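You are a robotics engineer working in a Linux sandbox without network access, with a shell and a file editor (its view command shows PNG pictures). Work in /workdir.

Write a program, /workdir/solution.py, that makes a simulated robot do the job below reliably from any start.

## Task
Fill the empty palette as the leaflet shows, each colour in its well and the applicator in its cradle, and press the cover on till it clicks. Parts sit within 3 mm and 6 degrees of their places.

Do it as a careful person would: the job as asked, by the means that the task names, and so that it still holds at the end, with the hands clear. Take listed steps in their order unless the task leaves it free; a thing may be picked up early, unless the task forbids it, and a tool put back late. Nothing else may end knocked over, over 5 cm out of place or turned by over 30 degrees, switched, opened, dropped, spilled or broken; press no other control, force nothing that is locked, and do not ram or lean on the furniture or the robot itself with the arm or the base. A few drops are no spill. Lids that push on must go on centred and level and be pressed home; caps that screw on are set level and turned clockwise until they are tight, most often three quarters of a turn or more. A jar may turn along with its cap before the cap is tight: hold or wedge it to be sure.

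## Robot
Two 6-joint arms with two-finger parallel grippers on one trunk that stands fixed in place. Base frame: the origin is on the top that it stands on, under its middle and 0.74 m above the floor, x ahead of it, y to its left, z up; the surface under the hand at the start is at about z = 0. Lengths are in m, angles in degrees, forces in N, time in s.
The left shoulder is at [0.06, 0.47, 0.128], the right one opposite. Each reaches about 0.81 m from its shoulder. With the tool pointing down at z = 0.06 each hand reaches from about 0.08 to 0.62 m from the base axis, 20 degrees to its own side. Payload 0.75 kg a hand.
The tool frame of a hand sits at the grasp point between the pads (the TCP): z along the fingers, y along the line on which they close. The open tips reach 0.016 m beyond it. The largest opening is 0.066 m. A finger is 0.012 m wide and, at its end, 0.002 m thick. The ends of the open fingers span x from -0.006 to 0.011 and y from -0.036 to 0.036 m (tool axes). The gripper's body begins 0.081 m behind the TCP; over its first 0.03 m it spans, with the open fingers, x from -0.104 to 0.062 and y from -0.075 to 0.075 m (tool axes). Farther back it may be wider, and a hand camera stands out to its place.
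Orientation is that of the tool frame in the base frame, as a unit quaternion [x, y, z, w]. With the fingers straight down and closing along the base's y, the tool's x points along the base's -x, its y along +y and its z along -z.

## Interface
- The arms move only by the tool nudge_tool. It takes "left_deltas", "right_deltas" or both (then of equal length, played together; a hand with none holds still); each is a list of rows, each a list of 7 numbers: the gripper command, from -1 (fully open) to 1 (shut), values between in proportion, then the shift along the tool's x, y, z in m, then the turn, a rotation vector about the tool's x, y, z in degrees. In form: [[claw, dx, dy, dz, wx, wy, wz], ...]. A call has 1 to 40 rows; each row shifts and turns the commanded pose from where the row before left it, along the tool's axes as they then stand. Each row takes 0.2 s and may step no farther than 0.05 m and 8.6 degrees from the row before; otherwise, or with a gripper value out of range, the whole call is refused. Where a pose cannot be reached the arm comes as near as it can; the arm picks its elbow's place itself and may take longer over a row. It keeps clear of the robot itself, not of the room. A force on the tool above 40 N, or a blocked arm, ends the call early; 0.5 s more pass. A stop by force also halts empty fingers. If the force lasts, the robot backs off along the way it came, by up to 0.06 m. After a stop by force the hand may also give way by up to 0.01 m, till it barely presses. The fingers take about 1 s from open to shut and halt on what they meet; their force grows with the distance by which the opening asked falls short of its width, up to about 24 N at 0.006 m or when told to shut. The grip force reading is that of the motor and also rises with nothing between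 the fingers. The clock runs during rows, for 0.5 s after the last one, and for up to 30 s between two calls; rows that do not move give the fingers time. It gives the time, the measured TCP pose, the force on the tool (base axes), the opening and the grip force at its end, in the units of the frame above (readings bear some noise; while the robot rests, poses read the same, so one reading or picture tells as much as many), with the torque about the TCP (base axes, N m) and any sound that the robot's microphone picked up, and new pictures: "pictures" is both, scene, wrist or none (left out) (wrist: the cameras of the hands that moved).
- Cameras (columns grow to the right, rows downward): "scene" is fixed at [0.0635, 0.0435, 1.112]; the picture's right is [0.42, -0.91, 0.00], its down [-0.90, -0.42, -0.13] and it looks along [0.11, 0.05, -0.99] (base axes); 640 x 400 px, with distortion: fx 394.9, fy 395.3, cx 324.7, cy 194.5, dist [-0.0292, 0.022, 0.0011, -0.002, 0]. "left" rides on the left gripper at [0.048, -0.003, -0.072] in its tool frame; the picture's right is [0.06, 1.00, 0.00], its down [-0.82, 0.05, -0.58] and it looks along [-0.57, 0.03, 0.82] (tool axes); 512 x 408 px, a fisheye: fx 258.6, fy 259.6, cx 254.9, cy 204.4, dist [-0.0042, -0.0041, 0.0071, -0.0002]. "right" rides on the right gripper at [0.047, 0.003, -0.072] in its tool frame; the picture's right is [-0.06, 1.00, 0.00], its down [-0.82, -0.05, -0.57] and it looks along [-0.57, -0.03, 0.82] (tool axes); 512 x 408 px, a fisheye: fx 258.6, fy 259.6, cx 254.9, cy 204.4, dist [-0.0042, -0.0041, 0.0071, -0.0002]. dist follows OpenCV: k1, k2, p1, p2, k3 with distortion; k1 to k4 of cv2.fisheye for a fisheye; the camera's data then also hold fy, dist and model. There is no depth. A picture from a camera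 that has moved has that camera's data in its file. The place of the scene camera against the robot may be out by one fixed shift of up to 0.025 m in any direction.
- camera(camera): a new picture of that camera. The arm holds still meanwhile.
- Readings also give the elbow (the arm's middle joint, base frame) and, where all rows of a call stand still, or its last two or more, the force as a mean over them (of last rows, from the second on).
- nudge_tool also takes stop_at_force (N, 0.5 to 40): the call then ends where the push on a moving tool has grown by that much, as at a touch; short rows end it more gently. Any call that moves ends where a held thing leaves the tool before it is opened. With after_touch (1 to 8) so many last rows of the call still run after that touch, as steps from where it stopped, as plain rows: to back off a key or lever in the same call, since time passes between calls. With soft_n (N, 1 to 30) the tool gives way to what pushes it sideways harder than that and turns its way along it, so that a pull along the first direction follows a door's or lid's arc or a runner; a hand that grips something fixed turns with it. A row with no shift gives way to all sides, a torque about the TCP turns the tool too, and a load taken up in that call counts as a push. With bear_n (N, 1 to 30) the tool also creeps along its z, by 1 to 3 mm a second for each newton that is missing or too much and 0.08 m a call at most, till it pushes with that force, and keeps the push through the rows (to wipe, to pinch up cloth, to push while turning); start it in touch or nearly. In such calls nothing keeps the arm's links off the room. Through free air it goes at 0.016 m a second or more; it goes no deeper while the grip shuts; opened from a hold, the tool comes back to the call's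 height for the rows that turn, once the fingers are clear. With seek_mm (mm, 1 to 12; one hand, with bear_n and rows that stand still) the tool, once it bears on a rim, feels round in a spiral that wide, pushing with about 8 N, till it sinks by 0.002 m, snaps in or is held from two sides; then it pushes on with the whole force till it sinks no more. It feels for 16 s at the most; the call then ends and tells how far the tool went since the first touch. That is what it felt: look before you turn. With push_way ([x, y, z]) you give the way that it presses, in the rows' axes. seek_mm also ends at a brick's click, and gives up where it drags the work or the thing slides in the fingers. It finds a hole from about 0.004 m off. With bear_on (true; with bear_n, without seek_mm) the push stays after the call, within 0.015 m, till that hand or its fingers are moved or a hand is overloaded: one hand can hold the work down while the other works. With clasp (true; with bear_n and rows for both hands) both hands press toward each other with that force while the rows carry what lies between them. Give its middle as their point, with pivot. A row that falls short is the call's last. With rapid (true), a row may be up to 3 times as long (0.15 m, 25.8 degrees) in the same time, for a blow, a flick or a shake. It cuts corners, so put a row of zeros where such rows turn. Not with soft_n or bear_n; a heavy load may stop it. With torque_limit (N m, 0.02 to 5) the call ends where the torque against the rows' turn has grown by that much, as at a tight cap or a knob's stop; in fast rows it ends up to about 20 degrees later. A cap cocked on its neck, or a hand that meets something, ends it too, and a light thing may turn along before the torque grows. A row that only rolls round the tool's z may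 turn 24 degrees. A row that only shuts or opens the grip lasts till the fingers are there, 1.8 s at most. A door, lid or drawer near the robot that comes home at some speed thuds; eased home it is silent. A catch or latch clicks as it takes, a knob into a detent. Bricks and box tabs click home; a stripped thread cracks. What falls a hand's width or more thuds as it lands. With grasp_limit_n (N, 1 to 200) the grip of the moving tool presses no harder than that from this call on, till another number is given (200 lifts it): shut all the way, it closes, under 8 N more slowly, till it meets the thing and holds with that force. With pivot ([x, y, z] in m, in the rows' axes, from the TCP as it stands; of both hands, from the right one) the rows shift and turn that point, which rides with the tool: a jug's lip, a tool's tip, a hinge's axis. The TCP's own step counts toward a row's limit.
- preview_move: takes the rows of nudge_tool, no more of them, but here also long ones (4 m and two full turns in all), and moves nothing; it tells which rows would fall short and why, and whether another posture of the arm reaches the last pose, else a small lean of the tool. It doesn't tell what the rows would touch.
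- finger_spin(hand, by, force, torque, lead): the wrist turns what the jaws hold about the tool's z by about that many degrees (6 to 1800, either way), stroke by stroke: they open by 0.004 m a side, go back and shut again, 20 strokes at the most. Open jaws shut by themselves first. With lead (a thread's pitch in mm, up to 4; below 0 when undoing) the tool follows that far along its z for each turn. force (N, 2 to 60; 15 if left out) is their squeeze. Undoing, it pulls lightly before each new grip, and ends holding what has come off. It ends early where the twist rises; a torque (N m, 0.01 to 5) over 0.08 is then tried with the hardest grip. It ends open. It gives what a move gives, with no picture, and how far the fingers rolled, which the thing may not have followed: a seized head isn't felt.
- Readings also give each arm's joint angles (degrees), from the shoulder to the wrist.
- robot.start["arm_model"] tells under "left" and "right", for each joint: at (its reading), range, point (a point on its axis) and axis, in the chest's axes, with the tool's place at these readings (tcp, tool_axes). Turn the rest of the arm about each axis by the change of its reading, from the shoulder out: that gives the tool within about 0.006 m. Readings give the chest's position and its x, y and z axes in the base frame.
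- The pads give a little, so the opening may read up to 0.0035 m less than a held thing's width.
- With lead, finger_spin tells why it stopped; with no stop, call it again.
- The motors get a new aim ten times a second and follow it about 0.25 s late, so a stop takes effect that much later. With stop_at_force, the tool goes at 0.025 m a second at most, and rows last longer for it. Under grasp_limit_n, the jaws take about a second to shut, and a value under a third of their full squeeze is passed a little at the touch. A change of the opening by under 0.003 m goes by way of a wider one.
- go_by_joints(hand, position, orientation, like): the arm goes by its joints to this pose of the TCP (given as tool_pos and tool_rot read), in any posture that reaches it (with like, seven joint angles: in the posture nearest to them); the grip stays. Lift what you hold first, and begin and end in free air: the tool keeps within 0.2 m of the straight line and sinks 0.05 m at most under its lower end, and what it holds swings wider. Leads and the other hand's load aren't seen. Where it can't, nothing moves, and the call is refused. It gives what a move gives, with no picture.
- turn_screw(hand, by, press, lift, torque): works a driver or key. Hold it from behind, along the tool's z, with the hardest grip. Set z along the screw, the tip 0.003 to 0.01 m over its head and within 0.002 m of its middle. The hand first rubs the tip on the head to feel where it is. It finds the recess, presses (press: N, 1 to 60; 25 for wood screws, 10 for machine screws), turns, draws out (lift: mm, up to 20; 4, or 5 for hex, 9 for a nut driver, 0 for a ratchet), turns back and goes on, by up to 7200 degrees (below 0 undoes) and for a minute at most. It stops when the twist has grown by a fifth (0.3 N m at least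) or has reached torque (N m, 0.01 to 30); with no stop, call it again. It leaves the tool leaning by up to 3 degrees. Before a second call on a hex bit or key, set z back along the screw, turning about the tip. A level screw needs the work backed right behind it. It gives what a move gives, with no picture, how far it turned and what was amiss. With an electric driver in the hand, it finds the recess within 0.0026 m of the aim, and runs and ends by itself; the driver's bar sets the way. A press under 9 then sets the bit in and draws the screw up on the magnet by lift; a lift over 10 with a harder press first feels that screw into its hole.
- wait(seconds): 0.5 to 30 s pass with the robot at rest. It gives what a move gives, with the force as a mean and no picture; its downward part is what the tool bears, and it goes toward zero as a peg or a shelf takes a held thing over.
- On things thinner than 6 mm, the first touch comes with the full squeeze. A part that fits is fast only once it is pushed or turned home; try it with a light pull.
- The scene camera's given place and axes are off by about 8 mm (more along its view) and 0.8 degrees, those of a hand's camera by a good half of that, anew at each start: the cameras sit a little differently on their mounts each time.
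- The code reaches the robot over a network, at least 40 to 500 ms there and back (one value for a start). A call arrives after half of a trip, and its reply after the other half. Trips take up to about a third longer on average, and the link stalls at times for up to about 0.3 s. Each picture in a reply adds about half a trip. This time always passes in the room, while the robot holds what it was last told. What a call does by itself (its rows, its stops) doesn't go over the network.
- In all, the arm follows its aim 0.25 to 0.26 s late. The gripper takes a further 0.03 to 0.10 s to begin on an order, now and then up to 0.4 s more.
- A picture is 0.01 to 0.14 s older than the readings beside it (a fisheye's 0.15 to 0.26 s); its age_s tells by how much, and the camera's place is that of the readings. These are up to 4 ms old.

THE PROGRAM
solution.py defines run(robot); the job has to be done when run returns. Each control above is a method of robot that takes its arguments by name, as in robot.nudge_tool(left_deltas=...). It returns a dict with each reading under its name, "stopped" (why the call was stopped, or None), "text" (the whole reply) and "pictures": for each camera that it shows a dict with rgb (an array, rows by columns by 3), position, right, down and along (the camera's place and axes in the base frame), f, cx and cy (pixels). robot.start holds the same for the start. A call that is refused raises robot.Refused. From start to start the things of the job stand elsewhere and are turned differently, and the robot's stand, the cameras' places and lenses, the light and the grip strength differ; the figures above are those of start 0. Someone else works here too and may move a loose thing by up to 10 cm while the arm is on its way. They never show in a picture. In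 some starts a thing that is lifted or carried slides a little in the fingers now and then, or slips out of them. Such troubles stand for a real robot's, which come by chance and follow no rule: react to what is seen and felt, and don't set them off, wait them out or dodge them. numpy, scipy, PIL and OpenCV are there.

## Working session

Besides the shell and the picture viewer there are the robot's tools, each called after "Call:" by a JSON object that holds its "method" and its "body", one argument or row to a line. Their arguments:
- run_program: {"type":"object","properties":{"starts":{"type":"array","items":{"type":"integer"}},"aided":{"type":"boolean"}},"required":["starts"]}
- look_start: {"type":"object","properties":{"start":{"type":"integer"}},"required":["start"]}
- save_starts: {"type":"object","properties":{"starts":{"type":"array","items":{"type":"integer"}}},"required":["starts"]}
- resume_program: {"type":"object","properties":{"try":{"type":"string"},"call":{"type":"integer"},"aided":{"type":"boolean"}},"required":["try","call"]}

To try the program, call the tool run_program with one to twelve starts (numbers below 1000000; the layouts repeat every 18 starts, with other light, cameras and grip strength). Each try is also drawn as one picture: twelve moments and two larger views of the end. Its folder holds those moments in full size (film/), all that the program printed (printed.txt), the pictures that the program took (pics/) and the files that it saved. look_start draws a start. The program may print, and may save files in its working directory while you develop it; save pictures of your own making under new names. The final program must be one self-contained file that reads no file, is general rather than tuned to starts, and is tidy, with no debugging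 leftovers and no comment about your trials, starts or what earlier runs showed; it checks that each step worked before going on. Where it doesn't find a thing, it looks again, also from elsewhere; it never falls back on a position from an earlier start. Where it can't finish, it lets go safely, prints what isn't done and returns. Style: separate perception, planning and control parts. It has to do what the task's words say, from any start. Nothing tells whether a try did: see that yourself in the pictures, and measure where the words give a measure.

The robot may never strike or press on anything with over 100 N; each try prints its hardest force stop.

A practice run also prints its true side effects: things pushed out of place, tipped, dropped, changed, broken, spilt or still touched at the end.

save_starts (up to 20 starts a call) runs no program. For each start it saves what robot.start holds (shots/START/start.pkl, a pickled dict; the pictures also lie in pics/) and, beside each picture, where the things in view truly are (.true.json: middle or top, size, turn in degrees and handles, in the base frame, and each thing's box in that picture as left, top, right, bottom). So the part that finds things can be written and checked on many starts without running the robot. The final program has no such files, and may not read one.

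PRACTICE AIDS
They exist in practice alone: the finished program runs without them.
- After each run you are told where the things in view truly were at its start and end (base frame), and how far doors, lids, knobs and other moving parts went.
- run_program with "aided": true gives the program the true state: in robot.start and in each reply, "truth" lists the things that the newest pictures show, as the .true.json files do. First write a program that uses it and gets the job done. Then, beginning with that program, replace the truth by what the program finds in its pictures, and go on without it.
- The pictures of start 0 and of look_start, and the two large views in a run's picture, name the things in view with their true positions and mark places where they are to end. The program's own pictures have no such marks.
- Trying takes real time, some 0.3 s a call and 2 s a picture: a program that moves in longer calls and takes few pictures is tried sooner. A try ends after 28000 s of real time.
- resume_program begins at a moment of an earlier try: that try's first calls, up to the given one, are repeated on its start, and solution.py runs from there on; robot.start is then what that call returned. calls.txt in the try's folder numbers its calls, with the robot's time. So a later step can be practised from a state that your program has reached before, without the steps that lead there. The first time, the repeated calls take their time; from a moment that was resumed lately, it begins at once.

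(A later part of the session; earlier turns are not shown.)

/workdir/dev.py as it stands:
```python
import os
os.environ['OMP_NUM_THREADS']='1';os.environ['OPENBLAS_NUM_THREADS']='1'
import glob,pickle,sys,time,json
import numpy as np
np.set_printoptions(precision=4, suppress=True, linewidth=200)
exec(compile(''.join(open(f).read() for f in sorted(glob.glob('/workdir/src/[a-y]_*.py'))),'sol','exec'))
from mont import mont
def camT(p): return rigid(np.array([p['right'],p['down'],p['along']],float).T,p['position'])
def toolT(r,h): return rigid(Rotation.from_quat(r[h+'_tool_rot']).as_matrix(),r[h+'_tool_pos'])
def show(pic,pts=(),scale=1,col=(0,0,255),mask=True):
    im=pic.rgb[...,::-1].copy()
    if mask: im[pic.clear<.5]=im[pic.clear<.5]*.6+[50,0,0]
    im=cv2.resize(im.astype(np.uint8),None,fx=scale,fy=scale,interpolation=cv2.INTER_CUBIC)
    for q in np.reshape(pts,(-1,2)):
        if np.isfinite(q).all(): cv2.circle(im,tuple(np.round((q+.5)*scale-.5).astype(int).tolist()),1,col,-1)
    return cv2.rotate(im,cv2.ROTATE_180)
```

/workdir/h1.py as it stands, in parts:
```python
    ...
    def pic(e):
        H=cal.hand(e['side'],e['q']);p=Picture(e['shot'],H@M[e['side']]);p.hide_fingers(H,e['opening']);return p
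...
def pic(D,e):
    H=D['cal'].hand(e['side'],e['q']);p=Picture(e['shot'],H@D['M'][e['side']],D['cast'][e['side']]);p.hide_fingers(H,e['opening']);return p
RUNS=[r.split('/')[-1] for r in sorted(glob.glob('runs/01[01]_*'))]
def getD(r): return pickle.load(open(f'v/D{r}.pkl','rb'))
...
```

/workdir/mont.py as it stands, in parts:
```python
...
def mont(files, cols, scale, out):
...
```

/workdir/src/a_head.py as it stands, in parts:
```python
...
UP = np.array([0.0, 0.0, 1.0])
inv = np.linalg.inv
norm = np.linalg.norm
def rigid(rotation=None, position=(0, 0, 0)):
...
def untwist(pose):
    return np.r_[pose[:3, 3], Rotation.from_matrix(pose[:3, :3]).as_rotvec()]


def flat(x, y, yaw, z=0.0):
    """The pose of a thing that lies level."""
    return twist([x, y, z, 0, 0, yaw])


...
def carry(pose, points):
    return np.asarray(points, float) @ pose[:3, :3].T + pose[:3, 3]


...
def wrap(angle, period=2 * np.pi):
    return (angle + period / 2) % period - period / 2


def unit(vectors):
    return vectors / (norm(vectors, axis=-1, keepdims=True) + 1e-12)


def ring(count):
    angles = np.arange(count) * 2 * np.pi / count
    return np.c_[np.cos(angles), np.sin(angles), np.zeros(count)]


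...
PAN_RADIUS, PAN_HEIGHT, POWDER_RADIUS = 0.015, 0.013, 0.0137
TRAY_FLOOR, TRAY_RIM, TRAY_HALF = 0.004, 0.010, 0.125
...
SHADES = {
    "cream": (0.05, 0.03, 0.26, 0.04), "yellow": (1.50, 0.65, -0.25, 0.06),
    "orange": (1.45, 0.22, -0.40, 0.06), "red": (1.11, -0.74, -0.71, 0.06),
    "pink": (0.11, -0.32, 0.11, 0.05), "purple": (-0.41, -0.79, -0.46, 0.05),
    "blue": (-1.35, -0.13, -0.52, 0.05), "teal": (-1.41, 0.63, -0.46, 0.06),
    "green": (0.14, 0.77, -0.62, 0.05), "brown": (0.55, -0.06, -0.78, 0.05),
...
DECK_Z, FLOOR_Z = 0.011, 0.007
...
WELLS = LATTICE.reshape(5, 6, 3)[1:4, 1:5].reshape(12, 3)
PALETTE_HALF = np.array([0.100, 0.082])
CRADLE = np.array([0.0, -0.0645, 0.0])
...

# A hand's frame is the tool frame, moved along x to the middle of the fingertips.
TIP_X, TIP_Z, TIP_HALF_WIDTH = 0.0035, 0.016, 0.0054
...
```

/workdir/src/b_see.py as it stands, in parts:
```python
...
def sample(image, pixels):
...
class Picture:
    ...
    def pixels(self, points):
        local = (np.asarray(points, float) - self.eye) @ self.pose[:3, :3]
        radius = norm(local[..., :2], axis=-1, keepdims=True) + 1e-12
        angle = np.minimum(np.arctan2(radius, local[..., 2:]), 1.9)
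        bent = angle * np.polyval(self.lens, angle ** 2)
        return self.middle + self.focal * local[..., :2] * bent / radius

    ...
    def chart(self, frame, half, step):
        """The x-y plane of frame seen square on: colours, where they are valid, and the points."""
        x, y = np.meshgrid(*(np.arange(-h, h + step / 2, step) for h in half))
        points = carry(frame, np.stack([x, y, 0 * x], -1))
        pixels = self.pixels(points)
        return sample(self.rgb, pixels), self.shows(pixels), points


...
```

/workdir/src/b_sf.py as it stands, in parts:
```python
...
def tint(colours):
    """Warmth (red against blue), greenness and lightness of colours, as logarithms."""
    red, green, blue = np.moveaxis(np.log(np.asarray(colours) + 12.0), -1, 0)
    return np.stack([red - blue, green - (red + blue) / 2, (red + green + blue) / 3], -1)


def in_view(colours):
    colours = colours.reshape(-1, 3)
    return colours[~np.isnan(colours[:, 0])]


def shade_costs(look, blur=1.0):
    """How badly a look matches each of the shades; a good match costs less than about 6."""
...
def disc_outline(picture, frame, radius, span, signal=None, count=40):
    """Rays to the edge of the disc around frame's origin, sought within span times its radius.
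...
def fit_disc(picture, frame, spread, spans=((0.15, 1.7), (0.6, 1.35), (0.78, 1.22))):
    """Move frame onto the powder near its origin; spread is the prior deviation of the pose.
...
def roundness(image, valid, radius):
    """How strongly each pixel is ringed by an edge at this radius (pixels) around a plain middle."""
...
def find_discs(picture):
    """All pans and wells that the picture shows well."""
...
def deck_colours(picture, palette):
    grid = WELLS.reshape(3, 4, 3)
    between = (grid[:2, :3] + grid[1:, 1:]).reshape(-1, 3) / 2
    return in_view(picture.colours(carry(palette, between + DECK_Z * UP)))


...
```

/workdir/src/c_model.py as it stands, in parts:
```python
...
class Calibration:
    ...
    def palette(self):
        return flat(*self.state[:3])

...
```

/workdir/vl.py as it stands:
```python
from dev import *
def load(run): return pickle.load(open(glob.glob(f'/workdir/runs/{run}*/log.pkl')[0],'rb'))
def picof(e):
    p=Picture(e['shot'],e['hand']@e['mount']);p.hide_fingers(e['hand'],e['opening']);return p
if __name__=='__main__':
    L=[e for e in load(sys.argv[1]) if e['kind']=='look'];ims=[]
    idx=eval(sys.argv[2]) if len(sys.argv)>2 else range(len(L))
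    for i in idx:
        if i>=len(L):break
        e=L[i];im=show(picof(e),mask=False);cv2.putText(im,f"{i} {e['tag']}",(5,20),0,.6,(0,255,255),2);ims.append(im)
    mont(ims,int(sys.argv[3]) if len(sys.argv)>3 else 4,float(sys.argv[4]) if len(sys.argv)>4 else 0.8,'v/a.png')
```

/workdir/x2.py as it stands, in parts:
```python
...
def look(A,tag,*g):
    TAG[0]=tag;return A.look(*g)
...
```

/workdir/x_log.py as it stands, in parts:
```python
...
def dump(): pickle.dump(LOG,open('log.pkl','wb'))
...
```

View /workdir/v/a.png

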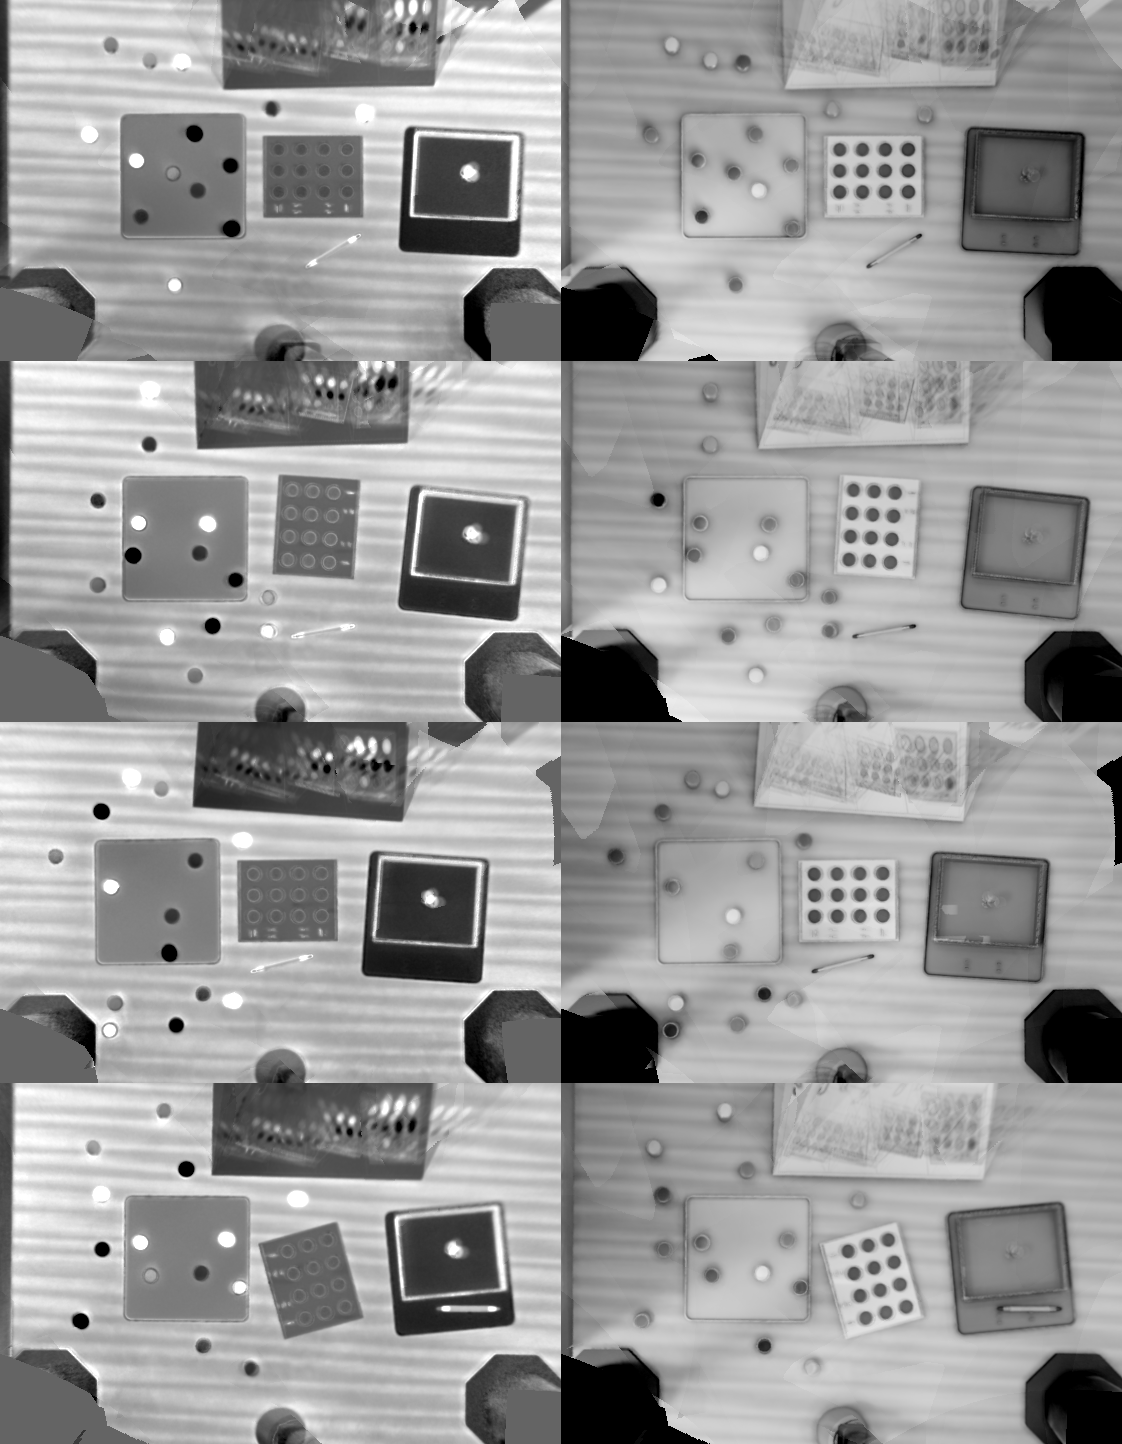

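```bash
cd /workdir; cat > src/b_u.py <<'E'

# ----------------------------------------------------------------------------------------------
# Perception: the table as a whole, and the leaflet
# ----------------------------------------------------------------------------------------------

class TableMap:
    """The warmth of the table top, pieced together from pictures."""
    STEP, FRAME, HALF = 0.002, flat(0.34, 0, 0, 0.006), (0.40, 0.60)

    def __init__(self, pictures):
        total, weights = 0.0, 1e-3
        for picture in pictures:
            image, valid, points = picture.chart(self.FRAME, self.HALF, self.STEP)
            weight = valid / norm(points - picture.eye, axis=2) ** 6
            total, weights = total + weight * (tint(image)[..., 0] - picture.cast[0]), weights + weight
        self.warmth = np.where(weights > 1, total / weights, np.nan).astype(np.float32)

    def match(self, half, yaws, contrast, allowed, sides=(1, 1, 1, 1)):
        """The pose of the rectangle that is most surely cooler inside than out, or None.

        sides weighs its edges at +x, -x, +y and -y; allowed tells where its middle may be.
        """
        x, y = np.meshgrid(*[np.arange(-0.62, 0.62, self.STEP)] * 2)
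        grid = np.stack([x, y, 0 * x], -1)
        reach = np.round(np.array(half) / self.STEP).astype(int)
        best, best_score = None, 0.5
        for yaw in np.radians(yaws):
            points = carry(self.FRAME @ flat(0, 0, yaw), grid)
            cells = (points[..., :2] - self.FRAME[:2, 3] + self.HALF) / self.STEP
            turned = cv2.remap(self.warmth, cells.astype(np.float32), None, cv2.INTER_LINEAR, borderValue=np.nan)
            score = 0.0
            for weight, (axis, way) in zip(sides, ((1, 1), (1, -1), (0, 1), (0, -1))):
                rise = np.nan_to_num(np.roll(turned, -2 * way, axis) - np.roll(turned, 2 * way, axis))
                size = (1, 2 * reach[1] + 1) if axis else (2 * reach[0] + 1, 1)
                edge = cv2.blur(np.tanh(rise / contrast), size)
                score = score + weight / sum(sides) * np.roll(edge, -way * reach[1 - axis], axis)
            score = score * allowed(points)
            place = np.unravel_index(score.argmax(), score.shape)
            if score[place] > best_score:
                best, best_score = flat(*points[place][:2], yaw), score[place]
        self.score = best_score
        return best

    def pan_tray(self):
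        return self.match((TRAY_HALF, TRAY_HALF), np.arange(-45, 45, 2), 0.1, lambda p: p[..., 1] > 0)

    def cover(self, palette):
        return self.match(PALETTE_HALF - 0.007, np.arange(0, 180, 3), 0.4,
                          lambda p: norm(p - palette[:3, 3], axis=2) > 0.12)

    def leaflet(self):
        """The leaflet's pose: the origin in the middle of its front edge, x pointing behind it."""
        depth = 0.012
        pose = self.match((depth, LEAFLET_HALF), np.arange(-20, 20.1, 1), 0.15,
                          lambda p: p[..., 0] > 0.45, (0, 4, 1, 1))
        return None if pose is None else pose @ flat(-depth, 0, 0)
E
python - <<'E'
s=open('/workdir/src/a_head.py').read()
s=s.replace('''# A hand's frame is''','''# The leaflet leans back by LEAFLET_LEAN for each unit of height.
LEAFLET_HALF, LEAFLET_HEIGHT, LEAFLET_LEAN = 0.21, 0.265, 0.5

# A hand's frame is''')
open('/workdir/src/a_head.py','w').write(s)
E
cat > h9.py <<'E'
from h1 import *
ims=[]
for r in RUNS:
    D=getD(r);T=D['T'];t0=time.time();M=TableMap([pic(D,e) for e in D['V'] if e['tag']=='survey']);o=r
    for n,f,per,dy in[('eyeshadow pan tray',M.pan_tray,90,0),('clear palette cover',lambda:M.cover(D['cal'].palette),180,0),('palette leaflet',M.leaflet,360,90)]:
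        P=f()
        if P is None: o+=f' NONE';continue
        o+=f' | {M.score:.2f}'
        if n in T:
            g=untwist(inv(D['off']@flat(*T[n]['centre'][:2],np.radians(T[n]['yaw']+dy)))@P);o+=f" {g[0]*1e3:5.1f} {g[1]*1e3:5.1f} {wrap(np.degrees(g[5]),per):5.1f}"
        D[n]=P
    print(o,round(time.time()-t0,1));pickle.dump(D,open(f'v/D{r}.pkl','wb'))
    up=unit(np.array([.5,0,1]));F=P@rigid(np.c_[[0,-1,0],-up,np.cross([0,-1,0],-up)],[0,-.15,0]+up*.06)
    for e in D['V']:
        if e['tag']=='leaflet':
            im,v,_=pic(D,e).chart(F,(.07,.06),.0005);im[~v]*=.4;ims.append(im[...,::-1].astype(np.uint8))
mont(ims,7,.95,'v/a.png')
E
python h9.py
```

```text
010_start100 | 0.70   2.0  -3.5   0.8 | 0.63   0.0   1.3  -1.2 | 0.96 -98.3  -1.2  -0.2 3.2
010_start101 | 0.74  -0.2  -0.2  -0.6 | 0.73   1.4   1.0   0.4 | 0.93 -97.1  -0.7  -0.6 3.3
010_start102 | 0.73  -0.3   1.6  -1.1 | 0.66  -1.0  -1.4  -1.1 | 0.91 -98.2  -0.6  -0.1 3.3
011_start103 | 0.71 | 0.69   1.3  -0.2  -0.1 | 0.94 -97.0   1.1  -0.1 3.2
011_start104 | 0.79   1.4   2.2  -1.2 | 0.64   2.0  -0.5  -0.2 | 0.96 -96.2  -2.3  -1.2 3.4
011_start105 | 0.80 | 0.55   0.6   0.9   1.5 | 0.97 -97.7  -0.9   0.5 3.2
011_start106 | 0.78 | 0.63   0.1   2.0   0.6 | 0.95 -97.2  -1.3  -0.4 3.4
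011_start107 | 0.66 | 0.69   2.7  -0.9   0.4 | 0.87 -98.9  -1.5  -0.6 3.2
011_start108 | 0.78 | 0.61   2.7   1.9  -1.2 | 0.95 3.3
011_start109 | 0.72 | 0.75   1.1   2.1   1.0 | 0.88 -97.5  -0.5   0.0 3.2
011_start110 | 0.72   1.1   0.1   1.0 | 0.69   0.8   1.9   1.0 | 0.89 -98.1  -0.5   0.0 3.2
011_start111 | 0.72   1.5   5.2   0.6 | 0.57   1.2   0.8  -1.4 | 0.92 -97.2  -0.2  -0.4 3.2
011_start112 | 0.74 | 0.62   1.5  -0.1  -0.1 | 0.91 -97.8  -1.0  -0.1 3.1
011_start113 | 0.73 | 0.55   1.3  -0.5  -1.4 | 0.93 -94.1  -3.9  -0.4 3.2
011_start114 | 0.69   0.9   4.1  -0.8 | 0.67   1.7   0.6   1.2 | 0.95 -97.3  -2.1   0.2 3.1
```

View /workdir/v/a.png

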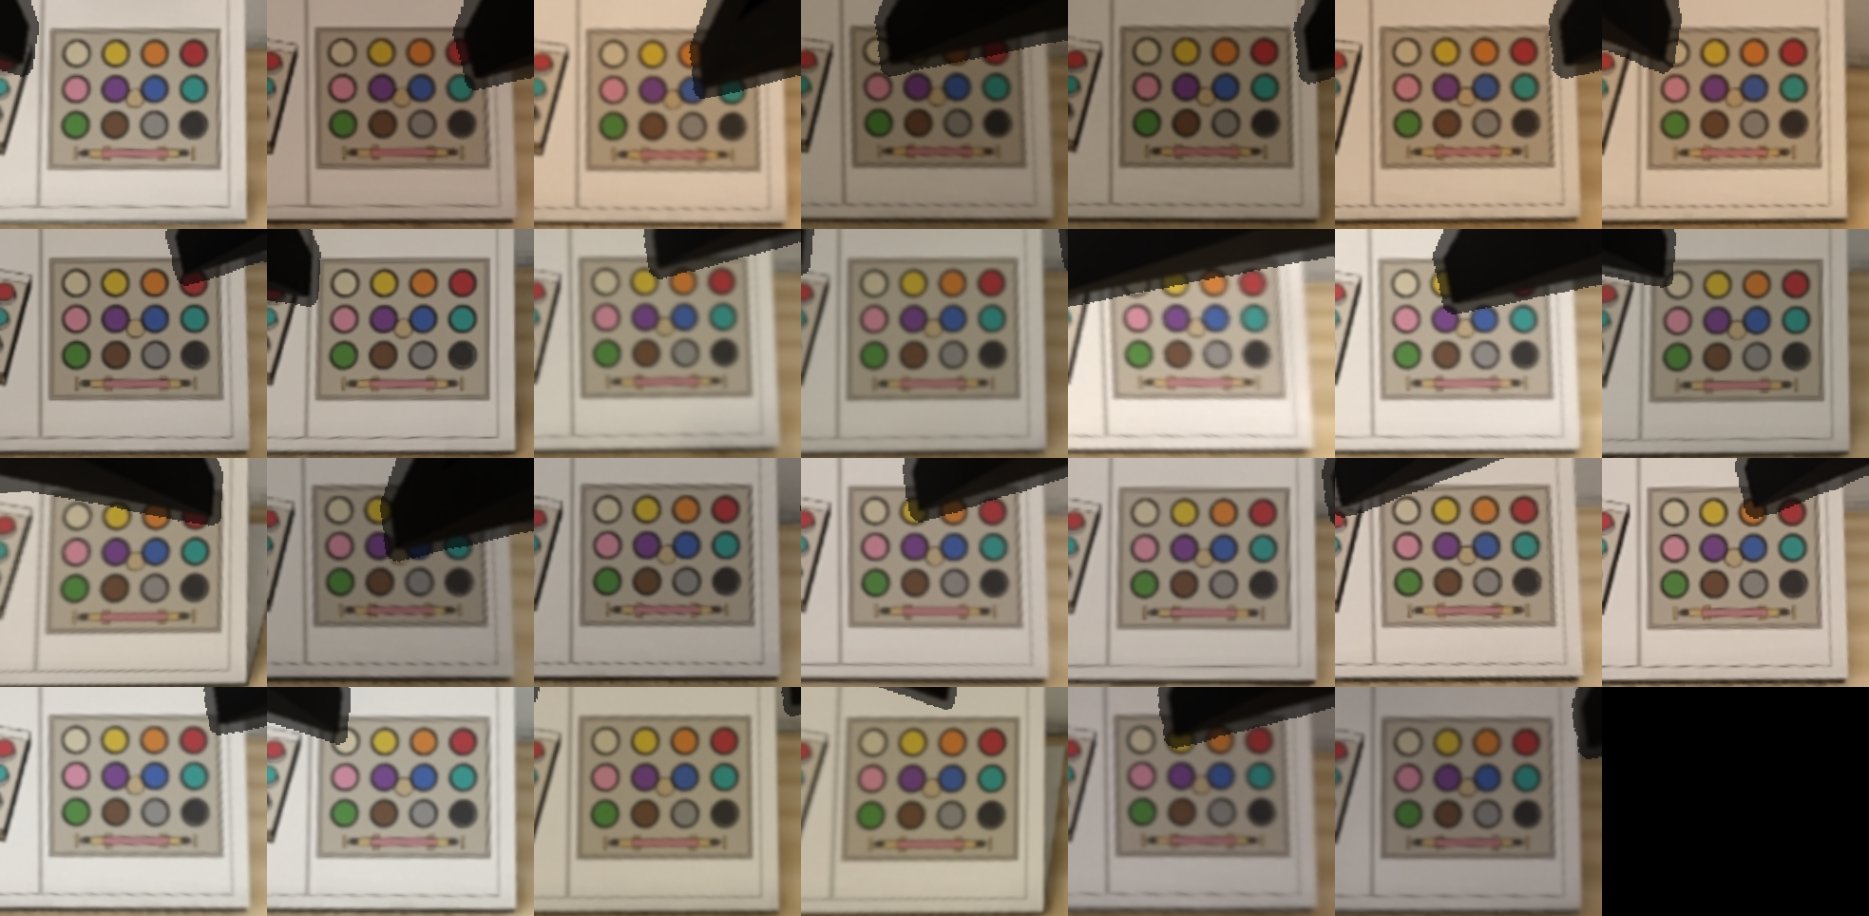

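```bash
cd /workdir; python - <<'E'
s=open('/workdir/src/b_u.py').read()
s=s.replace("None, 0.5\n","None, 0.4\n").replace("        self.score = best_score\n","")
s+='''

def read_leaflet(picture, leaflet):
    """The shade for each well, from the leaflet's drawing of the palette from above, or None."""
    step, rise = 0.0005, unit(np.array([LEAFLET_LEAN, 0, 1]))
    face = leaflet @ rigid(np.c_[[0, -1, 0], rise, np.cross([0, -1, 0], rise)])
    drawing = face @ rigid(None, DRAWING_MIDDLE)
    image, valid, points = picture.chart(drawing, (0.06, 0.05), step)
    rings = roundness(image, valid, DRAWING_SCALE * PAN_RADIUS / step)
    shifts = np.array(list(product(np.arange(-0.009, 0.009, step), repeat=2)))
    dots = DRAWING_SCALE * WELLS[:, :2] + shifts[:, None]
    scores = sample(rings, (dots + (0.06, 0.05)) / step)
    best = scores.sum(1).argmax()
    drawing = drawing @ flat(*shifts[best], 0)
    colours = picture.colours(carry(drawing, DRAWING_SCALE * (WELLS[:, None] + 0.006 * ring(8))))
    deck = in_view(picture.colours(carry(drawing, DRAWING_SCALE * BETWEEN_WELLS)))
    if np.isnan(colours).any() or np.median(scores[best]) < 0.01:
        return None
    looks = (tint(np.median(colours, 1)) - tint(np.median(deck, 0))) * PRINT_GAIN + PRINT_OFFSET
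    read_leaflet.dbg = looks, np.median(scores[best]), shifts[best]
    costs = np.array([shade_costs(np.r_[look, 0.05], blur=2.0) for look in looks])
    wells, shades = linear_sum_assignment(costs)
    return [list(SHADES)[shade] for shade in shades] if costs[wells, shades].max() < 8 else None
'''
open('/workdir/src/b_u.py','w').write(s)
s=open('/workdir/src/a_head.py').read()
s=s.replace('''0.21, 0.265, 0.5
''','''0.21, 0.265, 0.5
# Its drawing of the palette from above: where on its face, how large, and how its inks differ
# from the powders.
DRAWING_MIDDLE, DRAWING_SCALE = (0.151, 0.0685, 0.0), 0.45
PRINT_GAIN, PRINT_OFFSET = (1, 1, 1), (0, 0, 0)
''').replace('''PALETTE_HALF =''','''BETWEEN_WELLS = (WELLS[[0, 1, 2, 4, 5, 6]] + WELLS[[5, 6, 7, 9, 10, 11]]) / 2
PALETTE_HALF =''')
open('/workdir/src/a_head.py','w').write(s)
s=open('/workdir/src/b_sf.py').read()
s=s.replace('''    grid = WELLS.reshape(3, 4, 3)
    between = (grid[:2, :3] + grid[1:, 1:]).reshape(-1, 3) / 2
    return in_view(picture.colours(carry(palette, between + DECK_Z * UP)))''','''    return in_view(picture.colours(carry(palette, BETWEEN_WELLS + DECK_Z * UP)))''')
open('/workdir/src/b_sf.py','w').write(s)
E
cat > h10.py <<'E'
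from h1 import *
X=[]
for r in RUNS:
    D=getD(r)
    for e in D['V']:
        if e['tag']=='leaflet':
            read_leaflet.dbg=None;o=read_leaflet(pic(D,e),D['palette leaflet']);d=read_leaflet.dbg
            if d: X.append(d[0]);print(r,o==list(SHADES)[:12],round(d[1],3),d[2]*1e3,max(shade_costs(np.r_[l,.05],2)[i] for i,l in enumerate(d[0])).round(1))
X=np.array(X);S=np.array(list(SHADES.values()))[:12,:3]
print(np.c_[X.mean(0),X.std(0),S].round(2))
for k in range(3): print(np.polyfit(X.mean(0)[:,k],S[:,k],1))
E
python h10.py
```

```text
010_start100 True 0.231 [0. 0.] 2.5
011_start103 True 0.213 [1.5 1. ] 2.0
011_start104 True 0.21 [-2.  1.] 2.5
011_start105 True 0.259 [ 0.5 -0.5] 2.3
011_start106 True 0.137 [-2.5  0.5] 2.7
011_start106 True 0.163 [-1.5 -0.5] 2.5
011_start108 True 0.221 [ 0. -1.] 2.6
011_start109 True 0.215 [-1.5  1. ] 2.6
011_start110 True 0.204 [ 0.5 -0.5] 2.8
011_start111 True 0.225 [-2.   0.5] 2.7
011_start112 True 0.188 [0. 0.] 3.2
011_start113 True 0.194 [-2.5 -0.5] 2.4
011_start113 True 0.169 [-2. -1.] 2.4
011_start114 True 0.165 [-1.5 -1. ] 2.4
[[ 0.05  0.03  0.09  0.01  0.    0.01  0.05  0.03  0.26]
 [ 0.96  0.39 -0.25  0.04  0.02  0.01  1.5   0.65 -0.25]
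 [ 0.99  0.1  -0.36  0.04  0.01  0.01  1.45  0.22 -0.4 ]
 [ 0.73 -0.5  -0.59  0.03  0.02  0.02  1.11 -0.74 -0.71]
 [ 0.1  -0.26 -0.02  0.01  0.01  0.01  0.11 -0.32  0.11]
 [-0.3  -0.53 -0.42  0.01  0.02  0.02 -0.41 -0.79 -0.46]
 [-0.92 -0.12 -0.45  0.04  0.01  0.01 -1.35 -0.13 -0.52]
 [-0.92  0.4  -0.4   0.04  0.02  0.02 -1.41  0.63 -0.46]
 [ 0.07  0.5  -0.54  0.02  0.02  0.02  0.14  0.77 -0.62]
 [ 0.37 -0.04 -0.66  0.02  0.01  0.03  0.55 -0.06 -0.78]
 [-0.11 -0.02 -0.19  0.01  0.    0.01 -0.15 -0.02 -0.09]
 [-0.09 -0.03 -0.97  0.02  0.01  0.04 -0.09 -0.02 -1.23]]
[1.5045 0.0072]
[1.52   0.0319]
[1.4134 0.1311]
```

```bash
cd /workdir; sed -i 's/PRINT_GAIN, PRINT_OFFSET = .*/PRINT_GAIN, PRINT_OFFSET = (1.5, 1.5, 1.4), (0.0, 0.01, 0.13)/' src/a_head.py; python h10.py | head -5; sed -i '/read_leaflet.dbg/d; s/blur=2.0/blur=1.5/' src/b_u.py; python vl.py 009 "range(5,17)" 4 .9; python - <<'E'
from vl import *
for run in('007','006'):
  L=load(run)
  for e in L:
    if e['kind']=='look' and e['tag']=='pan':
        p=picof(e);ds=find_discs(p);tip=carry(e['hand'],[0,0,TIP_Z]);d=min(ds,key=lambda d:norm(d.centre[:2]-tip[:2]));c=shade_costs(d.look);o=np.argsort(c)[:2]
        print(run,len(ds),round(tip[2],3),d.look.round(2),[(list(SHADES)[i],round(c[i],1)) for i in o],d.support,d.centre[2].round(4))
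E
```

```text
010_start100 True 0.231 [0. 0.] 0.7
011_start103 True 0.213 [1.5 1. ] 1.9
011_start104 True 0.21 [-2.  1.] 0.6
011_start105 True 0.259 [ 0.5 -0.5] 0.7
011_start106 True 0.137 [-2.5  0.5] 0.5
007 5 0.069 [-1.53  0.65 -0.41  0.07] [('teal', np.float64(0.5)), ('yellow', np.float64(13.4))] 1.0 0.0152
007 2 0.023 [-1.55  0.66 -0.57  0.12] [('teal', np.float64(2.3)), ('gold', np.float64(14.5))] 1.0 0.0173
007 4 0.068 [ 1.06 -0.75 -0.66  0.06] [('red', np.float64(0.3)), ('purple', np.float64(13.5))] 0.55 0.0173Traceback (most recent call last):
  File "<stdin>", line 6, in <module>
ValueError: min() iterable argument is empty
```

View /workdir/v/a.png

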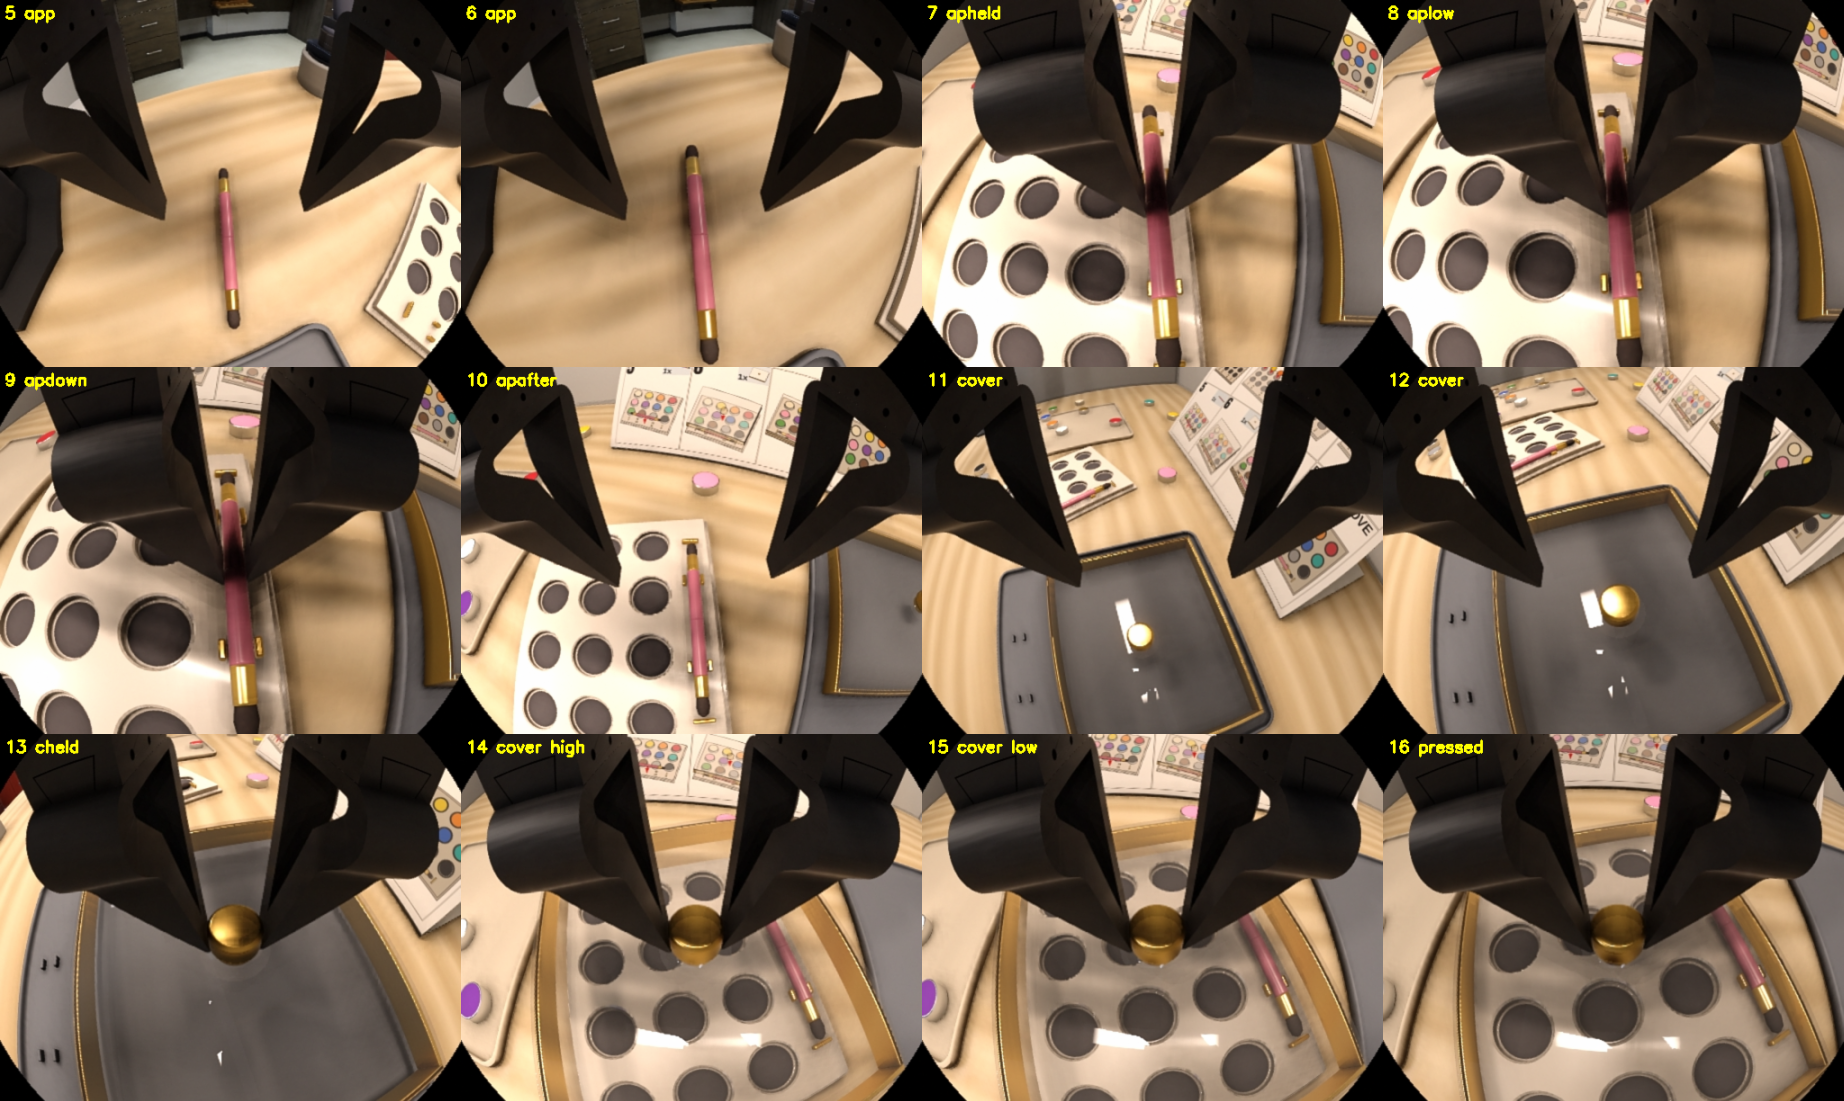

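```bash
cd /workdir; cat > h11.py <<'E'
from vl import *
ims=[]
for run in('007',):
  L=load(run)
  for e in L:
    if e['kind']=='look' and e['tag']=='pan':
        p=picof(e);ds=find_discs(p);tip=carry(e['hand'],[0,0,TIP_Z]);g=np.r_[tip[:2],.017]
        f,s=fit_disc(p,rigid(None,g),[.01,.01,.002,1e-4,1e-4,1e-4]);rays,_=disc_outline(p,f,POWDER_RADIUS,(.78,1.22))
        im=show(p,p.pixels(p.eye+rays*.1),2,(0,255,0));ims.append(im[380:760,320:700])
        if not ds: print('none',s);continue
        d=min(ds,key=lambda d:norm(d.centre[:2]-tip[:2]));c=shade_costs(d.look);o=np.argsort(c)[:2]
        print(run,len(ds),round(tip[2],3),d.look.round(2),[(list(SHADES)[i],float(round(c[i],1))) for i in o],d.support,d.centre[2].round(4))
mont(ims,4,1,'v/a.png')
E
python h11.py
```

```text
007 5 0.069 [-1.53  0.65 -0.41  0.07] [('teal', 0.5), ('yellow', 13.4)] 1.0 0.0152
007 2 0.023 [-1.55  0.66 -0.57  0.12] [('teal', 2.3), ('gold', 14.5)] 1.0 0.0173
007 4 0.068 [ 1.06 -0.75 -0.66  0.06] [('red', 0.3), ('purple', 13.5)] 0.55 0.0173
none 0.775
007 3 0.064 [-0.25 -0.02 -1.36  0.09] [('black', 4.8), ('grey', 13.6)] 1.0 0.0134
007 2 0.021 [-0.27 -0.03 -1.68  0.09] [('black', 9.5), ('grey', 15.4)] 1.0 0.0145
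007 2 0.064 [-0.06  0.03  0.25  0.08] [('cream', 2.8), ('white', 5.1)] 0.875 0.0221
007 2 0.035 [-0.05  0.04  0.24  0.08] [('cream', 2.7), ('white', 5.4)] 0.825 0.0204
007 2 0.065 [-0.54 -0.79 -0.44  0.07] [('purple', 1.1), ('red', 12.6)] 1.0 0.0133
007 1 0.022 [-0.55 -0.82 -0.61  0.13] [('purple', 4.3), ('red', 12.3)] 1.0 0.0143
007 1 0.065 [ 1.43  0.21 -0.46  0.05] [('orange', 0.3), ('yellow', 8.4)] 1.0 0.013
007 1 0.021 [ 1.46  0.17 -0.61  0.11] [('orange', 3.7), ('gold', 8.3)] 0.975 0.0147
```

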